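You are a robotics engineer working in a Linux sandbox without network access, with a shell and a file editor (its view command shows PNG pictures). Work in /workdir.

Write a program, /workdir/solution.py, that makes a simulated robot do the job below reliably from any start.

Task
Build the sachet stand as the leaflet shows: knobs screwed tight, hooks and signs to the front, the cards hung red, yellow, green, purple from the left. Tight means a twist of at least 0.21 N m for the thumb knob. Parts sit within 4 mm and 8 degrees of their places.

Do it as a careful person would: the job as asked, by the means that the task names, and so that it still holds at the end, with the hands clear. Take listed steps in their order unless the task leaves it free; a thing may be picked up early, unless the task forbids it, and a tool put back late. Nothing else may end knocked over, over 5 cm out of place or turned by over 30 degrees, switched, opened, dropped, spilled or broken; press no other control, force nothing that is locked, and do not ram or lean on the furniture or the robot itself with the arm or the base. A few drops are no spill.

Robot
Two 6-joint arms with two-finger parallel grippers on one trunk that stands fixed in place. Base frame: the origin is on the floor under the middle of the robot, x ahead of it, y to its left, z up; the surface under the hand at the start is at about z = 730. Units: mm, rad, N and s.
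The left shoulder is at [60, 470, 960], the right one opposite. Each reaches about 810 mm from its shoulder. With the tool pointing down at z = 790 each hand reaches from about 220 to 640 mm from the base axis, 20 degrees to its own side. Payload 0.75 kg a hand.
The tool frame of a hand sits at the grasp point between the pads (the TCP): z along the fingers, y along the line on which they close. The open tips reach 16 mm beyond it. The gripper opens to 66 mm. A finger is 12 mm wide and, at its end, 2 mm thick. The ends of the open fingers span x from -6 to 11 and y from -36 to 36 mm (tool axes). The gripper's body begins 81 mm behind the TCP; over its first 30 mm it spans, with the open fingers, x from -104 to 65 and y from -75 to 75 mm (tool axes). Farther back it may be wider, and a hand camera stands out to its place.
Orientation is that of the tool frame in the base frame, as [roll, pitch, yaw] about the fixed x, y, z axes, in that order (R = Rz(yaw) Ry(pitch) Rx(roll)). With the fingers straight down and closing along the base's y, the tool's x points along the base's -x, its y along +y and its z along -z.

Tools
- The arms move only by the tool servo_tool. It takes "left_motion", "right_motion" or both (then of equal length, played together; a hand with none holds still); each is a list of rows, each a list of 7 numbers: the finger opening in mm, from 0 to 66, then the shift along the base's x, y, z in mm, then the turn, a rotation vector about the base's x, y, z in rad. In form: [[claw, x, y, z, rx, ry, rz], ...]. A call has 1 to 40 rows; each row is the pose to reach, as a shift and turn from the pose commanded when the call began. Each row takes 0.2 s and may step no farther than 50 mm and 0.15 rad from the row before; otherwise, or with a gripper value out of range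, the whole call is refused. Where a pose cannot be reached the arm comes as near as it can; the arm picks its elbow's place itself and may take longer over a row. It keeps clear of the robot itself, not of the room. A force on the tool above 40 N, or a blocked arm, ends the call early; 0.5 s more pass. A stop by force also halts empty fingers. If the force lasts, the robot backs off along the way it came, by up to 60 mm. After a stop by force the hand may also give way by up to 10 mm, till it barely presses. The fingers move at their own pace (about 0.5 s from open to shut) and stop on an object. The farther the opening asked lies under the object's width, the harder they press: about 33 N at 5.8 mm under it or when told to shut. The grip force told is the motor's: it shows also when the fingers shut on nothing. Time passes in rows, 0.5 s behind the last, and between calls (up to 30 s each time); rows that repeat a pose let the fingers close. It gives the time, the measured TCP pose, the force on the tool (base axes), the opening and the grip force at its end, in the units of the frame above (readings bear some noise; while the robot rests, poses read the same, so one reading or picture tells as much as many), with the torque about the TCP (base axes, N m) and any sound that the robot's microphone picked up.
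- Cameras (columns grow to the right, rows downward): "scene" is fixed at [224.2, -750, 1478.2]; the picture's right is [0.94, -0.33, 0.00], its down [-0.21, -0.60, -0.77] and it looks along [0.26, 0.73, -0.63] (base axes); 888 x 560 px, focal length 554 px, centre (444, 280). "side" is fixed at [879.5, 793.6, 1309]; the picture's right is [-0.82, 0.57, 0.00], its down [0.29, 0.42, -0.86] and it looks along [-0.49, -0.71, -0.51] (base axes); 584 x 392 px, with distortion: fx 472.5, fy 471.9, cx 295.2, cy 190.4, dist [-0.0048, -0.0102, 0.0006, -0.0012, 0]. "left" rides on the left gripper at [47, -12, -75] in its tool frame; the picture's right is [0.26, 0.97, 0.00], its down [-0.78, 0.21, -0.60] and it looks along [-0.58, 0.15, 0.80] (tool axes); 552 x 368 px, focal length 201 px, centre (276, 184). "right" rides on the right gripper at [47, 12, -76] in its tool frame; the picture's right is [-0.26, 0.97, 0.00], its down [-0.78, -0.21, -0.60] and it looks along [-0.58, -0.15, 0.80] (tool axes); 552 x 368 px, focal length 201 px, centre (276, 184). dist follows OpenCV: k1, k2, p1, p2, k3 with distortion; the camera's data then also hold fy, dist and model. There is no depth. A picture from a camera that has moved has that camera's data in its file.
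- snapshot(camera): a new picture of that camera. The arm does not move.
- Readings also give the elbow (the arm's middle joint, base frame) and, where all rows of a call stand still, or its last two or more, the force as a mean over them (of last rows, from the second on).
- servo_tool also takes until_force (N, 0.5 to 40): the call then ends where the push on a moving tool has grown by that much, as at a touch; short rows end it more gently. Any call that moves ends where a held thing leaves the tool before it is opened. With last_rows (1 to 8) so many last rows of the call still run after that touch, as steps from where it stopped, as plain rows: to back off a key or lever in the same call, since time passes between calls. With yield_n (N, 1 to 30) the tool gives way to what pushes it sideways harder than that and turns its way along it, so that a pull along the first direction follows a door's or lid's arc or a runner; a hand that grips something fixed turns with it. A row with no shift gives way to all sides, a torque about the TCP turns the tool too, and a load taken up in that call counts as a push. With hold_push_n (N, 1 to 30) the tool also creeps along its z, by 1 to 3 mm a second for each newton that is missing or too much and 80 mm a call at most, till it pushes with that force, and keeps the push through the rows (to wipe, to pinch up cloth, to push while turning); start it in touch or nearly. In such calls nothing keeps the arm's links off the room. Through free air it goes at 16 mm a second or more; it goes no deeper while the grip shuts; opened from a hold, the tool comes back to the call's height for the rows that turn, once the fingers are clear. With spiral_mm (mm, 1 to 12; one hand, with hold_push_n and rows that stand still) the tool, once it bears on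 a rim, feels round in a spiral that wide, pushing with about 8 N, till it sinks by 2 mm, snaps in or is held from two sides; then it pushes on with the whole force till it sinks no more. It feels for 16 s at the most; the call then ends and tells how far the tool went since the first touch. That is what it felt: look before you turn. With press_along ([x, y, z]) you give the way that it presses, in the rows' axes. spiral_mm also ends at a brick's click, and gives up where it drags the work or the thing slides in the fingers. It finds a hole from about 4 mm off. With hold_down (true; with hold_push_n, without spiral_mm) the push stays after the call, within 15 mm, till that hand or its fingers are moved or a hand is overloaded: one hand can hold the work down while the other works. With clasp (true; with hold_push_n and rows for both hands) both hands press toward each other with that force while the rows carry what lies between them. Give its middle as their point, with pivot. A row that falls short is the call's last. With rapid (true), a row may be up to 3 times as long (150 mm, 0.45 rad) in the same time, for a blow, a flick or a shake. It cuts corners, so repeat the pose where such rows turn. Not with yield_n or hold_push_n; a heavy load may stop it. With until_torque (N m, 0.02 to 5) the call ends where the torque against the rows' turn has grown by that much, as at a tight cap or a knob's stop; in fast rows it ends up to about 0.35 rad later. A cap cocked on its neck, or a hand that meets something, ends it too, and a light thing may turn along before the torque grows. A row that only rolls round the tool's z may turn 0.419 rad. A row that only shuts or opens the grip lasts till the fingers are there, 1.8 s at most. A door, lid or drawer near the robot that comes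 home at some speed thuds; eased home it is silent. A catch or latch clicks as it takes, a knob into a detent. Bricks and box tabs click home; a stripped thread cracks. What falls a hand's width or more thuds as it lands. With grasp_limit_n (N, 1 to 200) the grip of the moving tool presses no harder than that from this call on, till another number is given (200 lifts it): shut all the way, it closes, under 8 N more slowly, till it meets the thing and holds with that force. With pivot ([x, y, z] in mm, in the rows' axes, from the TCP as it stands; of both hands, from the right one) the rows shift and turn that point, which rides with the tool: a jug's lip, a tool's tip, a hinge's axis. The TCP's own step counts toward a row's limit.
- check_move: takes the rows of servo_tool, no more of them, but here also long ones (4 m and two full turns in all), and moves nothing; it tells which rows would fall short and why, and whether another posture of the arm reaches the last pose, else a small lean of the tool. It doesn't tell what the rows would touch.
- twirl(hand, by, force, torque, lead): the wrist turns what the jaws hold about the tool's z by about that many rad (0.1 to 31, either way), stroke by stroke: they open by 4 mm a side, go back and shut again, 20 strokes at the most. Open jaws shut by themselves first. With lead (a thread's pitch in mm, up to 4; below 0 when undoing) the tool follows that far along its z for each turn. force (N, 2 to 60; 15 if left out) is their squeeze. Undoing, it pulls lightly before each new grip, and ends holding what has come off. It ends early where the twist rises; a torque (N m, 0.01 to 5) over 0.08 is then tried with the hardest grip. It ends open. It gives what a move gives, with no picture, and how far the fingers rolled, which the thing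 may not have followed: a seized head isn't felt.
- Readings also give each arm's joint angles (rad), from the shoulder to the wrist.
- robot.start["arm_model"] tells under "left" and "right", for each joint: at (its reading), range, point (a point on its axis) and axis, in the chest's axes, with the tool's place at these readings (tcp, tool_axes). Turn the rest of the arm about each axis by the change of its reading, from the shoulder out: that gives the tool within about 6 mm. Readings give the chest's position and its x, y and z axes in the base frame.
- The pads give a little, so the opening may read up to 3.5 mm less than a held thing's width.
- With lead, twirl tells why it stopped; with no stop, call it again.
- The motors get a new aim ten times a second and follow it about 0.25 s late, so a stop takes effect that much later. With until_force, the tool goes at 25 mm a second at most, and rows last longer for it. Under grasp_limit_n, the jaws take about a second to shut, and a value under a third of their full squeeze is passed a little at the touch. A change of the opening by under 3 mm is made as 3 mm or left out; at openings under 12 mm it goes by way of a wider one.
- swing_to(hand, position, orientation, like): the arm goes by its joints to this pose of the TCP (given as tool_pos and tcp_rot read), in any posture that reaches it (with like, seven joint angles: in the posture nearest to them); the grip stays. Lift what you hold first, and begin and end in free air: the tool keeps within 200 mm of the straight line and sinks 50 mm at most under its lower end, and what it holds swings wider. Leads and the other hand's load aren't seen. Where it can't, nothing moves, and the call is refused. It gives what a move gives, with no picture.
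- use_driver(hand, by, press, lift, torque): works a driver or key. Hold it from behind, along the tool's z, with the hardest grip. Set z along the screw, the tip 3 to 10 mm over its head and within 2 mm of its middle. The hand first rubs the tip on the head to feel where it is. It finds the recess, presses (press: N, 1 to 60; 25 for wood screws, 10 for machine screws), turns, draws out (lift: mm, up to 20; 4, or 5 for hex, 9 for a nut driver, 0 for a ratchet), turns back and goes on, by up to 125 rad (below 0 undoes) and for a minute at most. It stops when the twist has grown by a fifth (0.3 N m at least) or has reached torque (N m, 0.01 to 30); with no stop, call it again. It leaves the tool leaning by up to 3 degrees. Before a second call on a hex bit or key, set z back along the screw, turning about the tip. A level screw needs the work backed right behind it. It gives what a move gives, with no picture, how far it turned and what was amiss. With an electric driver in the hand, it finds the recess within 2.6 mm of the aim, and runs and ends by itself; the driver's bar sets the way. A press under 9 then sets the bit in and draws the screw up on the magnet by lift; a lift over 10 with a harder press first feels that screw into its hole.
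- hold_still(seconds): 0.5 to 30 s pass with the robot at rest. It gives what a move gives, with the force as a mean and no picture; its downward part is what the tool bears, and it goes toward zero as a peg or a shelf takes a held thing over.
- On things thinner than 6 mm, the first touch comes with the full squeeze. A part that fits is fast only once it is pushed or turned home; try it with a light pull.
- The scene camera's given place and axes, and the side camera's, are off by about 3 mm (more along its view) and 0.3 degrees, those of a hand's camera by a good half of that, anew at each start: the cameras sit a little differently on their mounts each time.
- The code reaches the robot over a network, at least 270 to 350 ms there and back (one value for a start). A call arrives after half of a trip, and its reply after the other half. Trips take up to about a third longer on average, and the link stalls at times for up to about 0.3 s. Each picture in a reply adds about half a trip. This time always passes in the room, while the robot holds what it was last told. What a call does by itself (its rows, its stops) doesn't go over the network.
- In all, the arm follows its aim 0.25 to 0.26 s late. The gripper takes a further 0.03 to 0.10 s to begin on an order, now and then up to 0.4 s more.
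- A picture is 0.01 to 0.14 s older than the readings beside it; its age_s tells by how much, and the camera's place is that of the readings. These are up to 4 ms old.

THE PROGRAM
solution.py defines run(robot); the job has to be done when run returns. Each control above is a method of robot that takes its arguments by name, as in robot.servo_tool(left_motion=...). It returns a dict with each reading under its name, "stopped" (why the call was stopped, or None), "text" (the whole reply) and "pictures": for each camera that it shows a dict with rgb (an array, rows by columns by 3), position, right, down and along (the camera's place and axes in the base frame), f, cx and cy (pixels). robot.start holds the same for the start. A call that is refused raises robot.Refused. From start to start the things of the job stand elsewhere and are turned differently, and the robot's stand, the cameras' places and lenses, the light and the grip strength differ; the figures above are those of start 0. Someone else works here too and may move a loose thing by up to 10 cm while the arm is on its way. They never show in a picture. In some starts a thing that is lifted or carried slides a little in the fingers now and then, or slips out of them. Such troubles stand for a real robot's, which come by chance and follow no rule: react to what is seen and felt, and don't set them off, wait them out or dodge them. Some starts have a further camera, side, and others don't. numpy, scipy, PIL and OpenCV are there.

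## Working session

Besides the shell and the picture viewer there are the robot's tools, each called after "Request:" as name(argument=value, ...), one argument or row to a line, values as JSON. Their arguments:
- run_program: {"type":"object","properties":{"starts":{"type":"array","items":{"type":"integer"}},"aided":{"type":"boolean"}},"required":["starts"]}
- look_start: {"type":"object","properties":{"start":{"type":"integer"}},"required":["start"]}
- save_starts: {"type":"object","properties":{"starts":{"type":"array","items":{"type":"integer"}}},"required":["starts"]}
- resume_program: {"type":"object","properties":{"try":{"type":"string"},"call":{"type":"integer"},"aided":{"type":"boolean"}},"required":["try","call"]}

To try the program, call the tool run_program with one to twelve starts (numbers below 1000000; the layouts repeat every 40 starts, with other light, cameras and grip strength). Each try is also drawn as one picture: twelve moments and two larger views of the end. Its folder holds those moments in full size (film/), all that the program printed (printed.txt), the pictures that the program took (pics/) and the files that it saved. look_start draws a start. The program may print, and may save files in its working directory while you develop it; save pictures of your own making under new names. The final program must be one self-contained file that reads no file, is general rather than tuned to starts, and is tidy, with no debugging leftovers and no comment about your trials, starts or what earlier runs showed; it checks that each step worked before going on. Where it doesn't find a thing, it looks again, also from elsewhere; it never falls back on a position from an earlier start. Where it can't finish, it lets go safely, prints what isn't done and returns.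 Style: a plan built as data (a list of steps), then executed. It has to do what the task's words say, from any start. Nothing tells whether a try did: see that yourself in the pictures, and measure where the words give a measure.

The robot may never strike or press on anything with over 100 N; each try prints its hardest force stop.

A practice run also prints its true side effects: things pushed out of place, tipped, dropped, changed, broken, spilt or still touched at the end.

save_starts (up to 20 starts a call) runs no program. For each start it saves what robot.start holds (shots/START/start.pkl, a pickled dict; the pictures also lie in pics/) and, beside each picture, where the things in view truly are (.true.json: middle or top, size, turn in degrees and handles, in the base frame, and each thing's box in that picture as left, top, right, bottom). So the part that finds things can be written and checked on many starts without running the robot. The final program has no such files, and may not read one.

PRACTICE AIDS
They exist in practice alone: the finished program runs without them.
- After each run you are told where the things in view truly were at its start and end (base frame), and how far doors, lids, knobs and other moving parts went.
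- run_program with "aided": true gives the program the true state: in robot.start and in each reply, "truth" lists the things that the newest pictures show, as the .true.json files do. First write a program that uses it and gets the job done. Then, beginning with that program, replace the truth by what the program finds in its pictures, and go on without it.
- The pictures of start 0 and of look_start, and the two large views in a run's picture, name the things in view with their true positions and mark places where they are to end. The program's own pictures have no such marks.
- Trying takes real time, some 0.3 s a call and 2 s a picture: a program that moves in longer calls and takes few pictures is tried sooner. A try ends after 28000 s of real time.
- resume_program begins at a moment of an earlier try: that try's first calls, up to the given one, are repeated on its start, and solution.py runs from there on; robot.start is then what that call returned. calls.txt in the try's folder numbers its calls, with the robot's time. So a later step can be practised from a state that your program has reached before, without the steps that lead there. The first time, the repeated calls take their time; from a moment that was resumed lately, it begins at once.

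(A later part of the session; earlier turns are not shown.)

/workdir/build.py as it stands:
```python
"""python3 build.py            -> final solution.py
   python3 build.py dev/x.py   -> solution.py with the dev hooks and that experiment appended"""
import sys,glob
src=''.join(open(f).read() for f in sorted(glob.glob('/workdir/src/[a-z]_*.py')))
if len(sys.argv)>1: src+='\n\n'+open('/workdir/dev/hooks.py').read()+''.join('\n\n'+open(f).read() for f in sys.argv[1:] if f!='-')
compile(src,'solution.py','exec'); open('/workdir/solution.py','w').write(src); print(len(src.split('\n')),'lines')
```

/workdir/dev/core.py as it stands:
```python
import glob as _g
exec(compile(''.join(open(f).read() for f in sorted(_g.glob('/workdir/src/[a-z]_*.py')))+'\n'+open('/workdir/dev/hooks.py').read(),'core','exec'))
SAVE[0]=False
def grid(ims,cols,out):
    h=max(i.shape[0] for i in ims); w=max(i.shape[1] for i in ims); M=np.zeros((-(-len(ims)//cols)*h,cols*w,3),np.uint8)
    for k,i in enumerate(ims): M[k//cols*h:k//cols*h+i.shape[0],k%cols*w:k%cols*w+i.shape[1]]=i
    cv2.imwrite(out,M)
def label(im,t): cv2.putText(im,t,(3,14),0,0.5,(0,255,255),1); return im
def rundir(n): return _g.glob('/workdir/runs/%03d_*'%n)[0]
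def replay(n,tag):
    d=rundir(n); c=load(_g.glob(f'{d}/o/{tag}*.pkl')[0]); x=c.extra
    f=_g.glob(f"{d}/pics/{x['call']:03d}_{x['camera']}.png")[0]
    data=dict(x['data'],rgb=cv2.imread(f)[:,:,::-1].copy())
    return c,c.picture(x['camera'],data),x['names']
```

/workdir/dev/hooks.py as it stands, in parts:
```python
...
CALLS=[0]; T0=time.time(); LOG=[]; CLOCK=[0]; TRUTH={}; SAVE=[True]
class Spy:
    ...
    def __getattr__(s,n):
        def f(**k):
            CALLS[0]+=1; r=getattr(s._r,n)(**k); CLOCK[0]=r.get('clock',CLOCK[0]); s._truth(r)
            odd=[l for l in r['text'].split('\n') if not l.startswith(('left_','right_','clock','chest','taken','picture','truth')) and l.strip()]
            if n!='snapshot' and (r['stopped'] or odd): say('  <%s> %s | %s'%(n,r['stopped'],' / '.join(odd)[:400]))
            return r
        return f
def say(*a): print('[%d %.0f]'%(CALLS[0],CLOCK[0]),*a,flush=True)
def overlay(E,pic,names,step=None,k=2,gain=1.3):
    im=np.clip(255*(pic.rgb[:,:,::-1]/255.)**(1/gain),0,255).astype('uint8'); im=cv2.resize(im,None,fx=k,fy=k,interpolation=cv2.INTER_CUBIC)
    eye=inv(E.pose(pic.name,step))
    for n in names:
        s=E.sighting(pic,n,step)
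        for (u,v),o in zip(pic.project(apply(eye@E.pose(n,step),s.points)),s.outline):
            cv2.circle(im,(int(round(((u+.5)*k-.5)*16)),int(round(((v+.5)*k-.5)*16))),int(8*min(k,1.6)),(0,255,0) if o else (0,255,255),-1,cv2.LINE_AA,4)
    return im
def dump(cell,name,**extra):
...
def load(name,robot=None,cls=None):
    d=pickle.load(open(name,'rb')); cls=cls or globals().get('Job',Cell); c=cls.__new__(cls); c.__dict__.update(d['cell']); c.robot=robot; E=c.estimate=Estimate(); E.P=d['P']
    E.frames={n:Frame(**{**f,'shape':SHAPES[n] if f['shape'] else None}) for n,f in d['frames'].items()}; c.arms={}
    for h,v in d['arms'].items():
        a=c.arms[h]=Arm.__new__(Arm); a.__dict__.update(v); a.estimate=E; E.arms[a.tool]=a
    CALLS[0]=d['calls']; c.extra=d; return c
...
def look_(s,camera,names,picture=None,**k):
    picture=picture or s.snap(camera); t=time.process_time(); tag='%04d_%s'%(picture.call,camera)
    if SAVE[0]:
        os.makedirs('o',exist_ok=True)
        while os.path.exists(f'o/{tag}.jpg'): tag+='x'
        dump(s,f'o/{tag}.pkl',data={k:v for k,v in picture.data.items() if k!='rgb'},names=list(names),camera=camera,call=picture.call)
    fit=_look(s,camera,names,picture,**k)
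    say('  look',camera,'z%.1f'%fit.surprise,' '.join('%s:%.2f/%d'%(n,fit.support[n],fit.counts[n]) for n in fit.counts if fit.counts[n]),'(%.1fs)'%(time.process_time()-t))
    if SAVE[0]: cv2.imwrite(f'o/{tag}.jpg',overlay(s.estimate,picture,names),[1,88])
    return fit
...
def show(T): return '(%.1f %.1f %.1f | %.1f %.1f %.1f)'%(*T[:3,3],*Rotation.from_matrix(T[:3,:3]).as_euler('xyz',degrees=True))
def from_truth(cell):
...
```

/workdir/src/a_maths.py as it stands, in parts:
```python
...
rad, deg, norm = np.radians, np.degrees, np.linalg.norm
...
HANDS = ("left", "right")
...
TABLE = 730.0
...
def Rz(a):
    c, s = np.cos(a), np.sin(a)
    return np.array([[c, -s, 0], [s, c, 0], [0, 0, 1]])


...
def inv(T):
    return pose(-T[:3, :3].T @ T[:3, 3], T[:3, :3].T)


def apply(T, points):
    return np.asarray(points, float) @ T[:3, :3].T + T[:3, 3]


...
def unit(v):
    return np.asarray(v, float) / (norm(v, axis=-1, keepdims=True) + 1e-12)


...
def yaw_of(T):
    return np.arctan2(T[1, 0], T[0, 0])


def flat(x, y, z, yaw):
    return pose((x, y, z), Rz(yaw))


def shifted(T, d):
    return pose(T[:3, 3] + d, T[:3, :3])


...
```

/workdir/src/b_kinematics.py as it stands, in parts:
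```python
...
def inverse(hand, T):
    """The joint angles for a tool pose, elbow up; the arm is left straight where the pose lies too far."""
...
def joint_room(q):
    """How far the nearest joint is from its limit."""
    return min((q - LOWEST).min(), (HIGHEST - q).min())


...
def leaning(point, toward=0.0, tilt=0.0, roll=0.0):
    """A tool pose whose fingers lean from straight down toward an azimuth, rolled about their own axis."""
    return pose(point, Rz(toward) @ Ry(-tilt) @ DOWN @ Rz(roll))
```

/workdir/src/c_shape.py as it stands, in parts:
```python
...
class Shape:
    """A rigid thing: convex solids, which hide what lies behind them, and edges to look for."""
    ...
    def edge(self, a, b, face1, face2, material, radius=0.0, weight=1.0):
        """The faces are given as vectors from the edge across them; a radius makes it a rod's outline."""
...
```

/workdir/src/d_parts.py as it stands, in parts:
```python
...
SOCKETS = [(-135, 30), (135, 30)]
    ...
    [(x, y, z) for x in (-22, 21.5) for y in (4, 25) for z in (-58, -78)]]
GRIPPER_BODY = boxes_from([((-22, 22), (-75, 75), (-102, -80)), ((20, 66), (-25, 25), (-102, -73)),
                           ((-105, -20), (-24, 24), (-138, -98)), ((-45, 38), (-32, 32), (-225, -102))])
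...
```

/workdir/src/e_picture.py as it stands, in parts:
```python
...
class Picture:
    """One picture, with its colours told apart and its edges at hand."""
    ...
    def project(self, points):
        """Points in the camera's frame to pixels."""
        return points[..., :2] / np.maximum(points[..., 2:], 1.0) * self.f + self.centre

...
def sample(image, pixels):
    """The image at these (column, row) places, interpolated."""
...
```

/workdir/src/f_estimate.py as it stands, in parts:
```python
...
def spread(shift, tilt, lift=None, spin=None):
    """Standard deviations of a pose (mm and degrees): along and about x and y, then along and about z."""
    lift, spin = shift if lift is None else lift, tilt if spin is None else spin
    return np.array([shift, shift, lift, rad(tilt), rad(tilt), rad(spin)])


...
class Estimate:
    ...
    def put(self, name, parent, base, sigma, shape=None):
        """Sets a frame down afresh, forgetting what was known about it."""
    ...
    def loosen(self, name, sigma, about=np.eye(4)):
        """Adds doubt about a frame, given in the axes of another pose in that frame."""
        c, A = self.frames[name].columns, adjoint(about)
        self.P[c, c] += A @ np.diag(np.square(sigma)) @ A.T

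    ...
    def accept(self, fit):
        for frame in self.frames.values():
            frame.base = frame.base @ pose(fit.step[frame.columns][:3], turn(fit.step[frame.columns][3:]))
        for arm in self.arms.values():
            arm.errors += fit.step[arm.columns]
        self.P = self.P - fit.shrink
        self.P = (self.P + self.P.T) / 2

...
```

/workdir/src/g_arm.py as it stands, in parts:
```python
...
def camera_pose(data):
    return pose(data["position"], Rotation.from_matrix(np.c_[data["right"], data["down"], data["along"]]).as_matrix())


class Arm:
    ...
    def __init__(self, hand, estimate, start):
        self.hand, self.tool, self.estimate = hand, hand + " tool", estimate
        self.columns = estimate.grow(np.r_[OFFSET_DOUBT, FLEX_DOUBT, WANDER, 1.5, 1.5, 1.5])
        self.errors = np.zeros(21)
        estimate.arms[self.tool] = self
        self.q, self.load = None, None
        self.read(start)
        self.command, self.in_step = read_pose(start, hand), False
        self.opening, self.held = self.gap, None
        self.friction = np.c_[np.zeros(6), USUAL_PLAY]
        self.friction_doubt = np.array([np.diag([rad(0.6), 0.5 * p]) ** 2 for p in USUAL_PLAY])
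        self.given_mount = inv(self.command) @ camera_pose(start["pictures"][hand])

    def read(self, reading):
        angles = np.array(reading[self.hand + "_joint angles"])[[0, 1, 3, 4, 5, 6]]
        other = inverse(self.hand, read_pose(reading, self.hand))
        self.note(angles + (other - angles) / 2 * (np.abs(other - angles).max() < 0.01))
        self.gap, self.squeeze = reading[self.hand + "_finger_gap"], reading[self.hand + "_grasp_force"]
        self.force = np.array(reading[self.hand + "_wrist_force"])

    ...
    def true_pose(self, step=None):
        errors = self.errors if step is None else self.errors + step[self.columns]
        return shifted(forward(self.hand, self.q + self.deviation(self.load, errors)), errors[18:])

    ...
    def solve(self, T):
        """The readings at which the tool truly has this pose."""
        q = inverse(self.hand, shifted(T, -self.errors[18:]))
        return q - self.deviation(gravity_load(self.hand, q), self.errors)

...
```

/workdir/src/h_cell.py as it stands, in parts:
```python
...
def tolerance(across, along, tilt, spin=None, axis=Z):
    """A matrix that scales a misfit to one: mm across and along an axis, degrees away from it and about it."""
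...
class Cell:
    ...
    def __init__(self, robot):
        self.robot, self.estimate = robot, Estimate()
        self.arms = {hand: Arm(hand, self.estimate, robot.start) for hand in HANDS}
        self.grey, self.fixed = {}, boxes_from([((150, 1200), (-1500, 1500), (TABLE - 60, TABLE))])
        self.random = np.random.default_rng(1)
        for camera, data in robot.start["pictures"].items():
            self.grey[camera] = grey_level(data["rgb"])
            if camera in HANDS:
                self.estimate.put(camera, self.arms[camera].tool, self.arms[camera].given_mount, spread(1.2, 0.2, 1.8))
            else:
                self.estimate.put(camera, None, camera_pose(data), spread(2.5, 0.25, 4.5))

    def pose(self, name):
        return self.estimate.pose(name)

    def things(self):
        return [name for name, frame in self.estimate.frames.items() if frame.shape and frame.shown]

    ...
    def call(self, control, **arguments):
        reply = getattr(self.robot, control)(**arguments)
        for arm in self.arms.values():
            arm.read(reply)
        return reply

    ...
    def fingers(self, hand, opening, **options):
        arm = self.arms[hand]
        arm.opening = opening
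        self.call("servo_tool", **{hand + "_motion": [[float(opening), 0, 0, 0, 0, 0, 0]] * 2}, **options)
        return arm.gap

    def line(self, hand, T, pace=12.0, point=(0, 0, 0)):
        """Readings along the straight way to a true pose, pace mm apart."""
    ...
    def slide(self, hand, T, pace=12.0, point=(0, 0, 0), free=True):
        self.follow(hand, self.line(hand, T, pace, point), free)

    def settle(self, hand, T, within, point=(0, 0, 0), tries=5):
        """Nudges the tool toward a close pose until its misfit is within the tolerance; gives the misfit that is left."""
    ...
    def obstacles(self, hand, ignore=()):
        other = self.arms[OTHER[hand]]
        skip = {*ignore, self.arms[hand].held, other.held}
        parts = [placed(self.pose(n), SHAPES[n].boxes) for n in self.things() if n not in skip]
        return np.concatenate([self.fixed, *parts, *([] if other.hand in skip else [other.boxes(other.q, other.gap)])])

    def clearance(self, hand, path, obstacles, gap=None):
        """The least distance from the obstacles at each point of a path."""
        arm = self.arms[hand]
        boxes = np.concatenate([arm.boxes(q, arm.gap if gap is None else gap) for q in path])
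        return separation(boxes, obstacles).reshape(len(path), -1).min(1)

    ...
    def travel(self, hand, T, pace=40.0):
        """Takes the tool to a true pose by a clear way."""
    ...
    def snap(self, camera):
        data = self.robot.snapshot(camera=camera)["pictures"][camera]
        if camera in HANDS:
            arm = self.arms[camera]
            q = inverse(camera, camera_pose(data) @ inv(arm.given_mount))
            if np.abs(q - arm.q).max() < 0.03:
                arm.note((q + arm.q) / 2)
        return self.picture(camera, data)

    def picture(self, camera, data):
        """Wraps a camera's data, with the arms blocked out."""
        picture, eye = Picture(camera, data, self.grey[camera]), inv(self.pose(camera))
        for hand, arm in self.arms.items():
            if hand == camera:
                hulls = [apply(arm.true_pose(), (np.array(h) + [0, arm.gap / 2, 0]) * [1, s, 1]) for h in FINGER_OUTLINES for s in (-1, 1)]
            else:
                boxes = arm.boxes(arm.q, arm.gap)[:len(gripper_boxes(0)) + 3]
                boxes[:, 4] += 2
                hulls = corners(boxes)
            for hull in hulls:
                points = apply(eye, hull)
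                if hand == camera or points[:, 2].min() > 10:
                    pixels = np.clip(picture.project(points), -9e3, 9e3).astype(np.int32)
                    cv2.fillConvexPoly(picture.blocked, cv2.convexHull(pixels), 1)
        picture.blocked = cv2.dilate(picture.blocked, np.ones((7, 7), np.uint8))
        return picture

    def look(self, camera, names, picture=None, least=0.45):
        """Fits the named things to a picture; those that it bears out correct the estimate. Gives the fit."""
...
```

View /workdir/v/a.png

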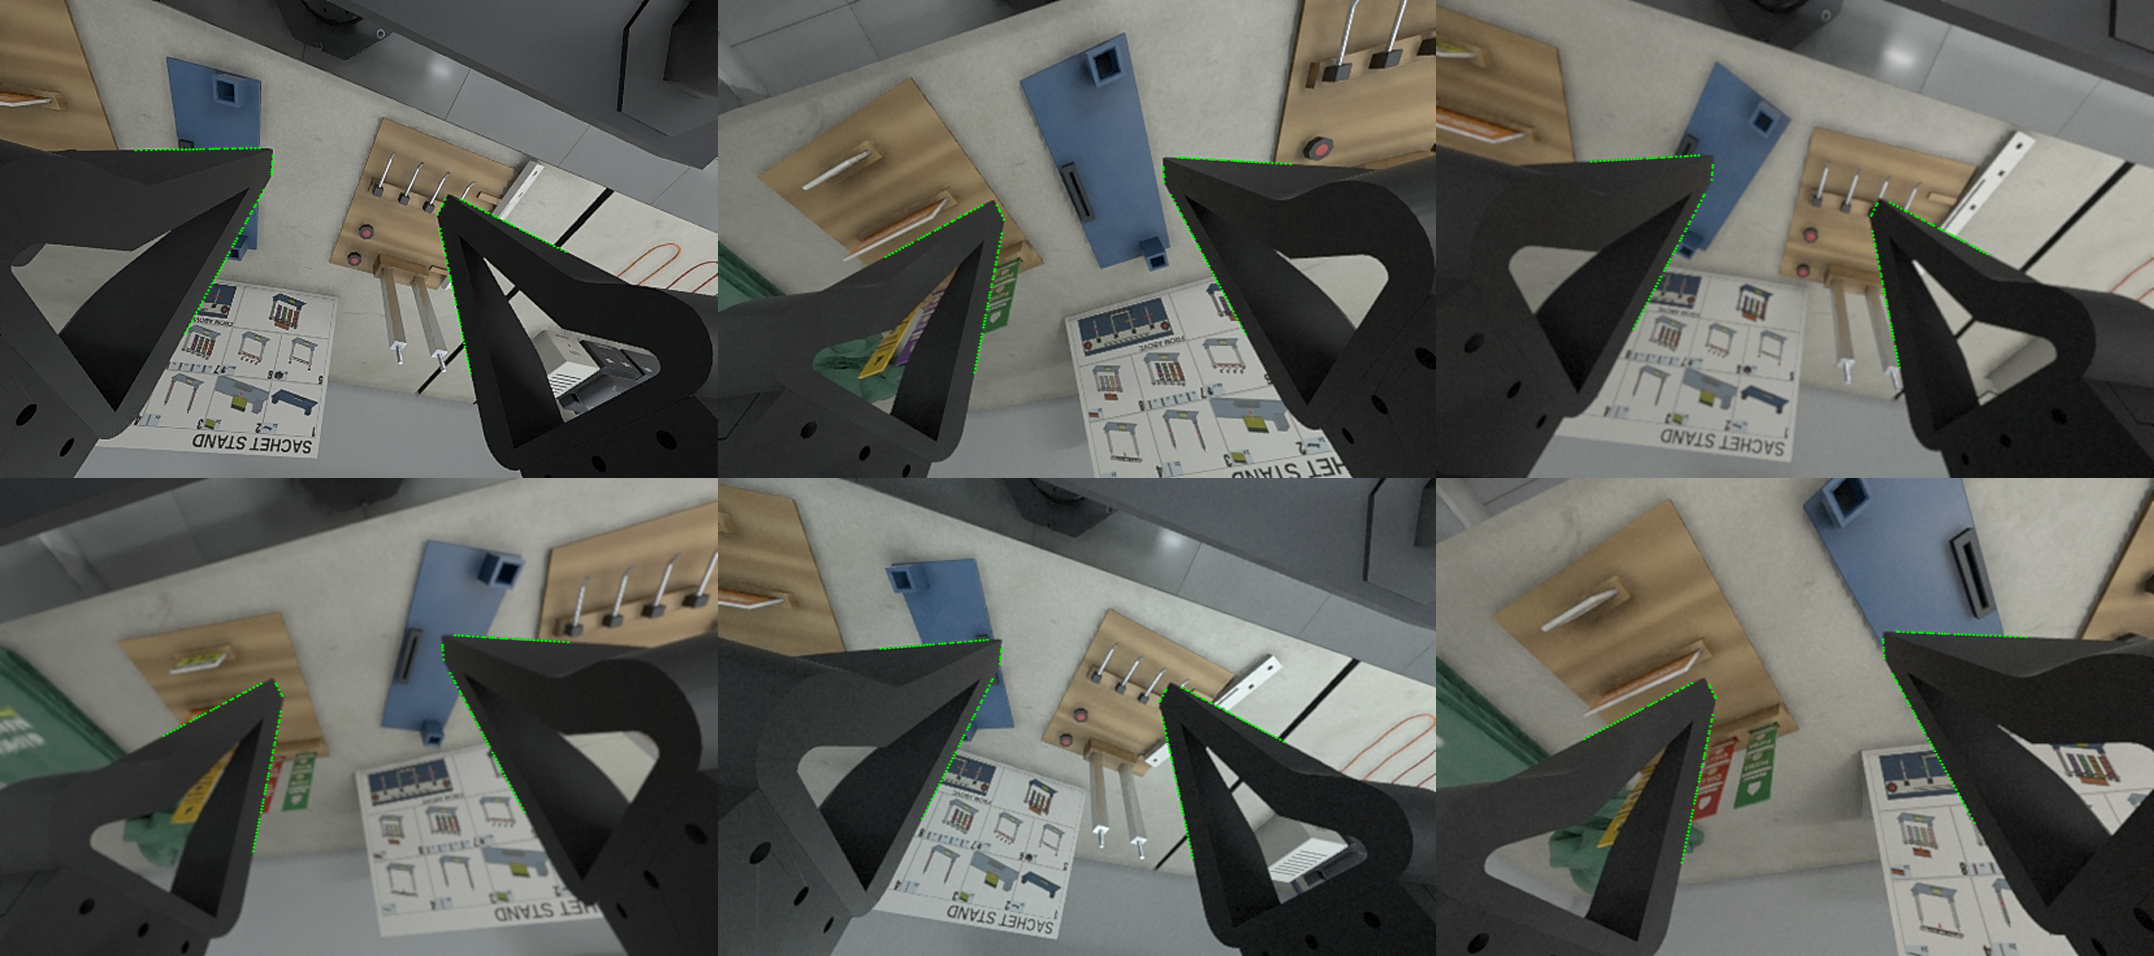

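```bash
cd /workdir; python3 - <<'E'
p='/workdir/src/d_parts.py'; s=open(p).read()
s=s.replace('''GRIPPER_BODY =''','''FINGER_EDGES = [((9.7, 2.2, 12.8), (17.7, 16.6, -24.9), (-8, -2, -2)), ((8, -0.4, 15), (-1, -0.6, 14.4), (0, 2, -10)),
                ((-2, -0.1, 9.4), (-18.9, 4.3, -39.6), (8, 3, 0))]
GRIPPER_BODY =''')
s+='''

def fingers_shape(gap):
    shape = Shape()
    for mirror in ([1, -1, 1], [1, 1, 1]):
        for a, b, face in np.array(FINGER_EDGES):
            shape.edge((a + gap / 2 * Y) * mirror, (b + gap / 2 * Y) * mirror, face * mirror, face * mirror, "dark")
    return shape
'''
open(p,'w').write(s)
p='/workdir/src/h_cell.py'; s=open(p).read()
s=s.replace('''                self.estimate.put(camera, self.arms[camera].tool, self.arms[camera].given_mount, spread(1.2, 0.2, 1.8))
''','''                self.calibrate(self.arms[camera], data)
''')
s=s.replace('''    def pose(self, name):
        return self.estimate.pose(name)
''','''    def calibrate(self, arm, data):
        """Finds where a hand's camera sits from the outline of that hand's fingers."""
        self.estimate.put(arm.hand, arm.tool, inv(arm.command) @ camera_pose(data), spread(1.6, 0.2, 2.3))
        self.estimate.put("fingers", arm.tool, np.eye(4), spread(0.15, 0.05), fingers_shape(arm.gap))
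        fit = self.estimate.fit(Picture(arm.hand, data, self.grey[arm.hand]), ["fingers"])
        if fit.share > 0.6:
            self.estimate.accept(fit)
        self.estimate.frames["fingers"].shape = None

    def pose(self, name):
        return self.estimate.pose(name)
''')
a=s.index('        data = self.robot.snapshot'); b=s.index('    def picture(')
s=s[:a]+'        return self.picture(camera, self.robot.snapshot(camera=camera)["pictures"][camera])\n\n'+s[b:]
open(p,'w').write(s)
p='/workdir/src/g_arm.py'; s=open(p).read()
s=s.replace('''        self.given_mount = inv(self.command) @ camera_pose(start["pictures"][hand])
''','')
open(p,'w').write(s)
p='/workdir/dev/hooks.py'; s=open(p).read()
s=s.replace("def say(*a): print('[%d %.0f]'%(CALLS[0],CLOCK[0]),*a,flush=True)","def say(*a): print('[%d %.0f]'%(CALLS[0],CLOCK[0]),*a,flush=True,**({'file':open('log.txt','a')} if SAVE[0] else {}))")
s=s.replace("('left_','right_',","('left_','right_','left joints','right joints',")
s=s.replace("'(%.1fs)'%(time.process_time()-t))","'(%.1fs)'%(time.process_time()-t))").replace("' '.join('%s:%.2f/%d'%(n,fit.support[n],fit.counts[n]) for n in fit.counts if fit.counts[n])","' '.join('%s:%d/%d'%(short(n),100*fit.support[n],fit.counts[n]) for n in fit.counts if fit.counts[n]>4)")
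s=s.replace("def overlay(","def short(n): return n.replace(' card','').replace('left tray','LT').replace('right tray','RT').replace('hook ','h').replace('post ','p').replace('knob ','k')\ndef overlay(")
open(p,'w').write(s)
E
cat > src/j_hands.py <<'E'


# ---------------------------------------------------------------- taking hold and letting go

PAD = np.array([2.5, 0, 5.0])


def grip_at(point, closing, approach):
    """The tool's pose in a thing's frame, with the middle of the pads at that point."""
    y, z = unit(closing), unit(approach)
    R = np.c_[np.cross(y, z), y, z]
    return pose(point - R @ PAD, R)


def backed(T, distance):
    return T @ pose((0, 0, -distance))


class Hands(Cell):
    def near(self, name, radius=260):
        """The things around one thing, itself first."""
        middle = self.pose(name)[:3, 3]
        return [name] + [n for n in self.things() if n != name and norm(self.pose(n)[:2, 3] - middle[:2]) < radius]

    def reach_for(self, hand, name, grip, opening, back=40):
        """Brings the open fingers round a thing."""
        arm = self.arms[hand]
        arm.opening = opening
        self.travel(hand, backed(self.pose(name) @ grip, back + 15))
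        self.look(hand, self.near(name))
        self.slide(hand, backed(self.pose(name) @ grip, back - 15))
        self.look(hand, self.near(name))
        self.settle(hand, backed(self.pose(name) @ grip, back - 15), tolerance(2, 5, 2, axis=arm.true_pose()[:3, 2]), PAD, 2)
        self.slide(hand, self.pose(name) @ grip, 8)
        self.settle(hand, self.pose(name) @ grip, tolerance(1.3, 1.5, 2, axis=arm.true_pose()[:3, 2]), PAD, 3)
E
cat > dev/x2.py <<'E'
def st(c,h,t):
    a=c.arms[h]; say(t,show(a.true_pose()),'gap %.1f sq %.0f'%(a.gap,a.squeeze),'F',a.force,'c-q',deg(inverse(h,a.command)-a.q-a.friction[:,0]))
def begin(robot):
    robot=Spy(robot); c=Hands(robot); from_truth(c)
    for cam,d in robot.start['pictures'].items():
        c.look(cam,[n for n in c.things() if cam in HANDS or 'hook' not in n],c.picture(cam,d))
    return c
def best_grip(c,h,name,grips,gap):
    a=c.arms[h]; out=[]
    for G in grips:
        q=a.solve(c.pose(name)@G)
        if joint_room(q)>0.1: out.append((min(joint_room(q),.4)+c.clearance(h,[q],c.obstacles(h,[name]),gap)[0]/50-.05*abs(q[5]),G))
    return max(out,key=lambda x:x[0])[1]
E
cat > dev/x3.py <<'E'
def run(robot):
    c=begin(robot); E=c.estimate; h='right'; a=c.arms[h]
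    c.travel('left',leaning((300,330,1050),0,0,0))
    G=best_grip(c,h,'foot',[grip_at((x,y,36),s*X,-Z) for x,y in SOCKETS for s in (-1,1)],50)
    c.reach_for(h,'foot',G,50); st(c,h,'at'); c.look(h,['foot']); say(show(inv(c.pose('foot')@G)@a.true_pose()))
    c.fingers(h,0); st(c,h,'shut'); c.look(h,['foot']); T=a.true_pose()
    for dz in (5,10,20,30):
        c.slide(h,shifted(T,dz*Z),5,free=False); r=c.call('hold_still',seconds=1); st(c,h,'lift %d'%dz); say(r[h+'_mean force'],r[h+'_torque'])
        E.loosen('foot',spread(3,3,10)); c.look(h,['foot']); say('foot',show(c.pose('foot')))
    c.snap('scene'); c.snap('side')
    c.slide(h,T,5,free=False); E.put('foot',None,flat(*c.pose('foot')[:2,3],TABLE,yaw_of(c.pose('foot'))),spread(5,.3,1,3)); c.look('scene',['foot']); say('foot',show(c.pose('foot')))
    for k in range(3):
        F=c.pose('foot'); F2=shifted(F@pose(R=Rz(rad(-20))),[-10,0,0]); c.slide(h,F2@inv(F)@a.true_pose(),8,free=False); st(c,h,'turn')
        E.put('foot',None,F2,spread(8,.3,1,5)); c.look('scene',['foot']); say('want',show(F2),'foot',show(c.pose('foot')))
    c.fingers(h,50); c.slide(h,shifted(a.true_pose(),80*Z)); c.look(h,['foot'])
    dump(c,'end.pkl')
E
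python3 build.py dev/x2.py dev/x3.py; cat > L <<'E'
#!/bin/bash
d=$(ls -d /workdir/runs/* | tail -${2:-1} | head -1); echo $d; tail -${1:-60} $d/log.txt | cut -c1-230; tail -5 $d/printed.txt
E
chmod +x L
```

```text
1303 lines
```

Request:
run_program(
  starts=[17],
  aided=true,
)

```text
start 17: the program crashed; ended at 59 s after 35 calls; force stops 0; side effects: none; picture: runs/011_start17/film.png
truly, at the start (base frame, mm): sachet stand foot middle [488.0, -6.0, 755.0], turned 120.0 degrees; sachet price plate middle [350.0, -316.0, 764.0], turned -90.0 degrees; cross bar middle [428.0, 418.0, 753.0], turned -1.0 degrees; square post middle [538.0, 364.0, 851.0], turned -91.0 degrees; square post middle [537.0, 294.0, 851.0], turned -91.0 degrees; display hook middle [352.0, 361.0, 754.0], turned -91.0 degrees; display hook middle [351.0, 313.0, 754.0], turned -91.0 degrees; display hook middle [351.0, 265.0, 754.0], turned -91.0 degrees; display hook middle [351.0, 217.0, 754.0], turned -91.0 degrees; spice header middle [440.0, -315.0, 769.0], turned -90.0 degrees; chilli sachet card middle [565.0, -282.0, 813.0], turned -90.0 degrees; turmeric sachet card middle [566.0, -410.0, 813.0], turned -90.0 degrees; mint sachet card middle [565.0, -218.0, 813.0], turned -90.0 degrees; masala sachet card middle [566.0, -346.0, 813.0], turned -90.0 degrees; thumb knob middle [541.0, 229.0, 746.0], turned -91.0 degrees; thumb knob middle [471.0, 230.0, 746.0], turned -91.0 degrees
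truly, at the end (base frame, mm): sachet stand foot middle [411.0, -12.0, 755.0], turned 88.0 degrees; sachet price plate middle [351.0, -316.0, 764.0], turned -90.0 degrees; cross bar middle [428.0, 418.0, 753.0], turned -1.0 degrees; square post middle [538.0, 364.0, 851.0], turned -91.0 degrees; square post middle [537.0, 294.0, 851.0], turned -91.0 degrees; display hook middle [352.0, 361.0, 754.0], turned -91.0 degrees; display hook middle [351.0, 313.0, 754.0], turned -91.0 degrees; display hook middle [351.0, 265.0, 754.0], turned -91.0 degrees; display hook middle [351.0, 217.0, 754.0], turned -91.0 degrees; spice header middle [441.0, -315.0, 769.0], turned -90.0 degrees; chilli sachet card middle [565.0, -282.0, 813.0], turned -90.0 degrees; turmeric sachet card middle [566.0, -410.0, 813.0], turned -90.0 degrees; mint sachet card middle [568.0, -219.0, 813.0], turned -90.0 degrees; masala sachet card middle [566.0, -346.0, 813.0], turned -90.0 degrees; thumb knob middle [541.0, 229.0, 746.0], turned -91.0 degrees; thumb knob middle [471.0, 230.0, 746.0], turned -91.0 degrees
Traceback (most recent call last):
  File "solution.py", line 1299, in run
    F=c.pose('foot'); F2=shifted(F@pose(R=Rz(rad(-20))),[-10,0,0]); c.slide(h,F2@inv(F)@a.true_pose(),8,free=False); st(c,h,'turn')
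                                                                    ~~~~~~~^^^^^^^^^^^^^^^^^^^^^^^^^^^^^^^^^^^^^^^^
  File "solution.py", line 1049, in slide
    self.follow(hand, self.line(hand, T, pace, point), free)
    ~~~~~~~~~~~^^^^^^^^^^^^^^^^^^^^^^^^^^^^^^^^^^^^^^^^^^^^^
  File "solution.py", line 1023, in follow
    raise Trouble(f"the {hand} arm was stopped: {stopped}")
<run_path>.Trouble: the right arm was stopped: stopped in row 10 (right hand): the held thing left the tool; the commanded pose is now the measured one
```

```bash
cd /workdir; ./L
```

```text
/workdir/runs/011_start17
[0 0]   look scene z4.8 foot:94/324 LT:95/217 RT:95/378 p1:95/99 p2:96/101 k1:90/27 k2:90/26 bar:75/218 plate:78/28 header:98/51 green:73/47 red:85/46 purple:77/47 yellow:93/48 (0.5s)
[0 0]   look right z4.8 foot:82/203 LT:63/117 RT:91/159 h2:50/6 h3:85/54 h4:89/56 k2:80/36 plate:95/20 header:60/5 green:73/46 red:79/34 (0.2s)
[0 0]   look left z3.5 foot:96/157 LT:74/190 RT:85/80 p1:86/82 p2:94/73 h1:100/38 h2:97/36 h3:94/38 h4:100/41 k1:94/22 k2:92/26 bar:59/257 (0.2s)
[0 0]   look side z2.6 foot:88/135 LT:94/226 RT:86/107 p1:95/101 p2:98/96 k1:59/11 k2:56/24 bar:94/253 plate:90/11 header:100/16 green:60/31 red:70/30 purple:29/28 yellow:46/26 (0.5s)
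[5 11]   look right z2.4 foot:89/258 green:47/47 (0.1s)
[7 14]   look right z1.5 foot:89/283 green:27/34 (0.1s)
[11 22] at (530.8 -135.8 771.6 | -179.7 0.4 -150.0) gap 49.9 sq 0 F [7.7 5.7 0.5] c-q [-0.12 -0.04  0.13  0.12 -0.2  -0.2 ]
[12 22]   look right z0.8 foot:85/295 (0.1s)
[12 22] (0.7 1.3 -0.5 | 0.2 -0.2 0.1)
[13 24] shut (529.6 -136.0 770.2 | -179.9 0.2 -149.9) gap 31.0 sq 33 F [15.3  9.6 -0.2] c-q [-0.08 -0.01 -0.21  0.    0.12 -0.12]
[14 24]   look right z1.5 foot:89/242 (0.1s)
[16 28] lift 5 (527.0 -137.1 771.4 | -179.9 -0.6 -150.5) gap 31.0 sq 33 F [-14.1  -9.6  -4.9] c-q [-0.05 -0.38 -0.07 -0.17 -0.41 -0.67]
[16 28] [-14.34, -9.92, -4.55] [0.45, -0.37, -0.12]
[17 28]   look right z0.6 foot:86/241 (0.1s)
[17 28] foot (485.8 -6.1 730.7 | -0.2 0.0 119.4)
[19 33] lift 10 (526.5 -137.2 771.2 | 180.0 -0.6 -150.4) gap 31.0 sq 33 F [21.5 14.1 -6.2] c-q [-0.01 -0.72 -0.46 -0.33  0.36 -0.49]
[19 33] [22.39, 15.7, -5.23] [-0.15, 0.46, -0.04]
[20 33]   look right z0.3 foot:86/243 (0.1s)
[20 33] foot (485.5 -6.5 729.3 | -0.2 0.4 119.4)
[22 38] lift 20 (523.3 -137.5 774.0 | -179.8 -1.6 -150.8) gap 30.7 sq 33 F [ 10.7   7.2 -10.5] c-q [-0.23 -1.46 -0.41 -0.17  0.09 -1.15]
[22 38] [10.25, 7.61, -10.18] [0.13, 0.44, -0.28]
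[23 38]   look right z0.7 foot:87/246 (0.1s)
[23 38] foot (483.7 -6.9 730.7 | -0.2 1.0 118.9)
[25 43] lift 30 (521.6 -137.8 777.1 | -179.7 -2.1 -151.0) gap 30.7 sq 34 F [ 20.8  17.3 -15.4] c-q [-0.31 -2.12 -0.47 -0.12  0.26 -1.43]
[25 43] [22.81, 18.08, -14.98] [-0.12, 0.0, -0.38]
[26 43]   look right z0.5 foot:88/249 (0.1s)
[26 43] foot (483.0 -7.0 731.7 | -0.1 2.1 118.3)
[30 47]   look scene z0.5 foot:98/87 (0.1s)
[30 47] foot (484.1 -5.2 730.0 | 0.0 0.1 119.1)
[31 51] turn (464.2 -146.9 764.7 | -179.4 -1.6 -168.6) gap 31.9 sq 32 F [ 0.1 -2.3 -7.1] c-q [ 0.   -0.3  -0.72  0.32  0.3   1.68]
[32 51]   look scene z2.9 foot:93/165 (0.1s)
[32 51] want (474.1 -5.2 730.0 | -0.0 0.1 99.1) foot (455.4 -8.9 729.8 | -0.2 0.2 106.7)
[33 55] turn (402.4 -142.4 759.9 | -179.0 -2.1 172.4) gap 32.2 sq 34 F [-6.6 -5.4 -7.6] c-q [-0.24 -0.37 -0.34 -0.19  0.02  0.83]
[34 55]   look scene z2.8 foot:97/228 (0.1s)
[34 55] want (445.4 -8.9 729.8 | -0.2 0.1 86.7) foot (427.9 -7.6 729.5 | -0.3 0.1 95.0)
[35 59]   <servo_tool> stopped in row 10 (right hand): the held thing left the tool; the commanded pose is now the measured one | stopped in row 10 (right hand): the held thing left the tool; the commanded pose is now the measured
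    self.follow(hand, self.line(hand, T, pace, point), free)
    ~~~~~~~~~~~^^^^^^^^^^^^^^^^^^^^^^^^^^^^^^^^^^^^^^^^^^^^^
  File "solution.py", line 1023, in follow
    raise Trouble(f"the {hand} arm was stopped: {stopped}")
<run_path>.Trouble: the right arm was stopped: stopped in row 10 (right hand): the held thing left the tool; the commanded pose is now the measured one
```

```bash
cd /workdir
cat > /tmp/a.py <<'E'
exec(open('/workdir/dev/core.py').read())
lay=pickle.load(open('dev/layouts.pkl','rb')); ims=[]
for s in (4,5,6,23,24,26,28,29,30,31,32,39):
    st=pickle.load(open(f'shots/{s}/start.pkl','rb')); d=st['pictures']['scene']; p=Picture('s',d,np.ones(3)*128); T=inv(camera_pose(d))
    k=.4; ys,xs=np.meshgrid(np.arange(600,-600,-1/k),np.arange(900,150,-1/k)); im=sample(p.rgb,p.project(apply(T,np.dstack([xs,ys,xs*0+730]))))[:,:,::-1].copy()
    for x in range(200,900,100): cv2.line(im,(0,int((900-x)*k)),(12,int((900-x)*k)),(0,0,255))
    ims.append(label(im,str(s)))
grid(ims,4,'v/a.png')
E
python3 /tmp/a.py
```

```text
(no output)
```

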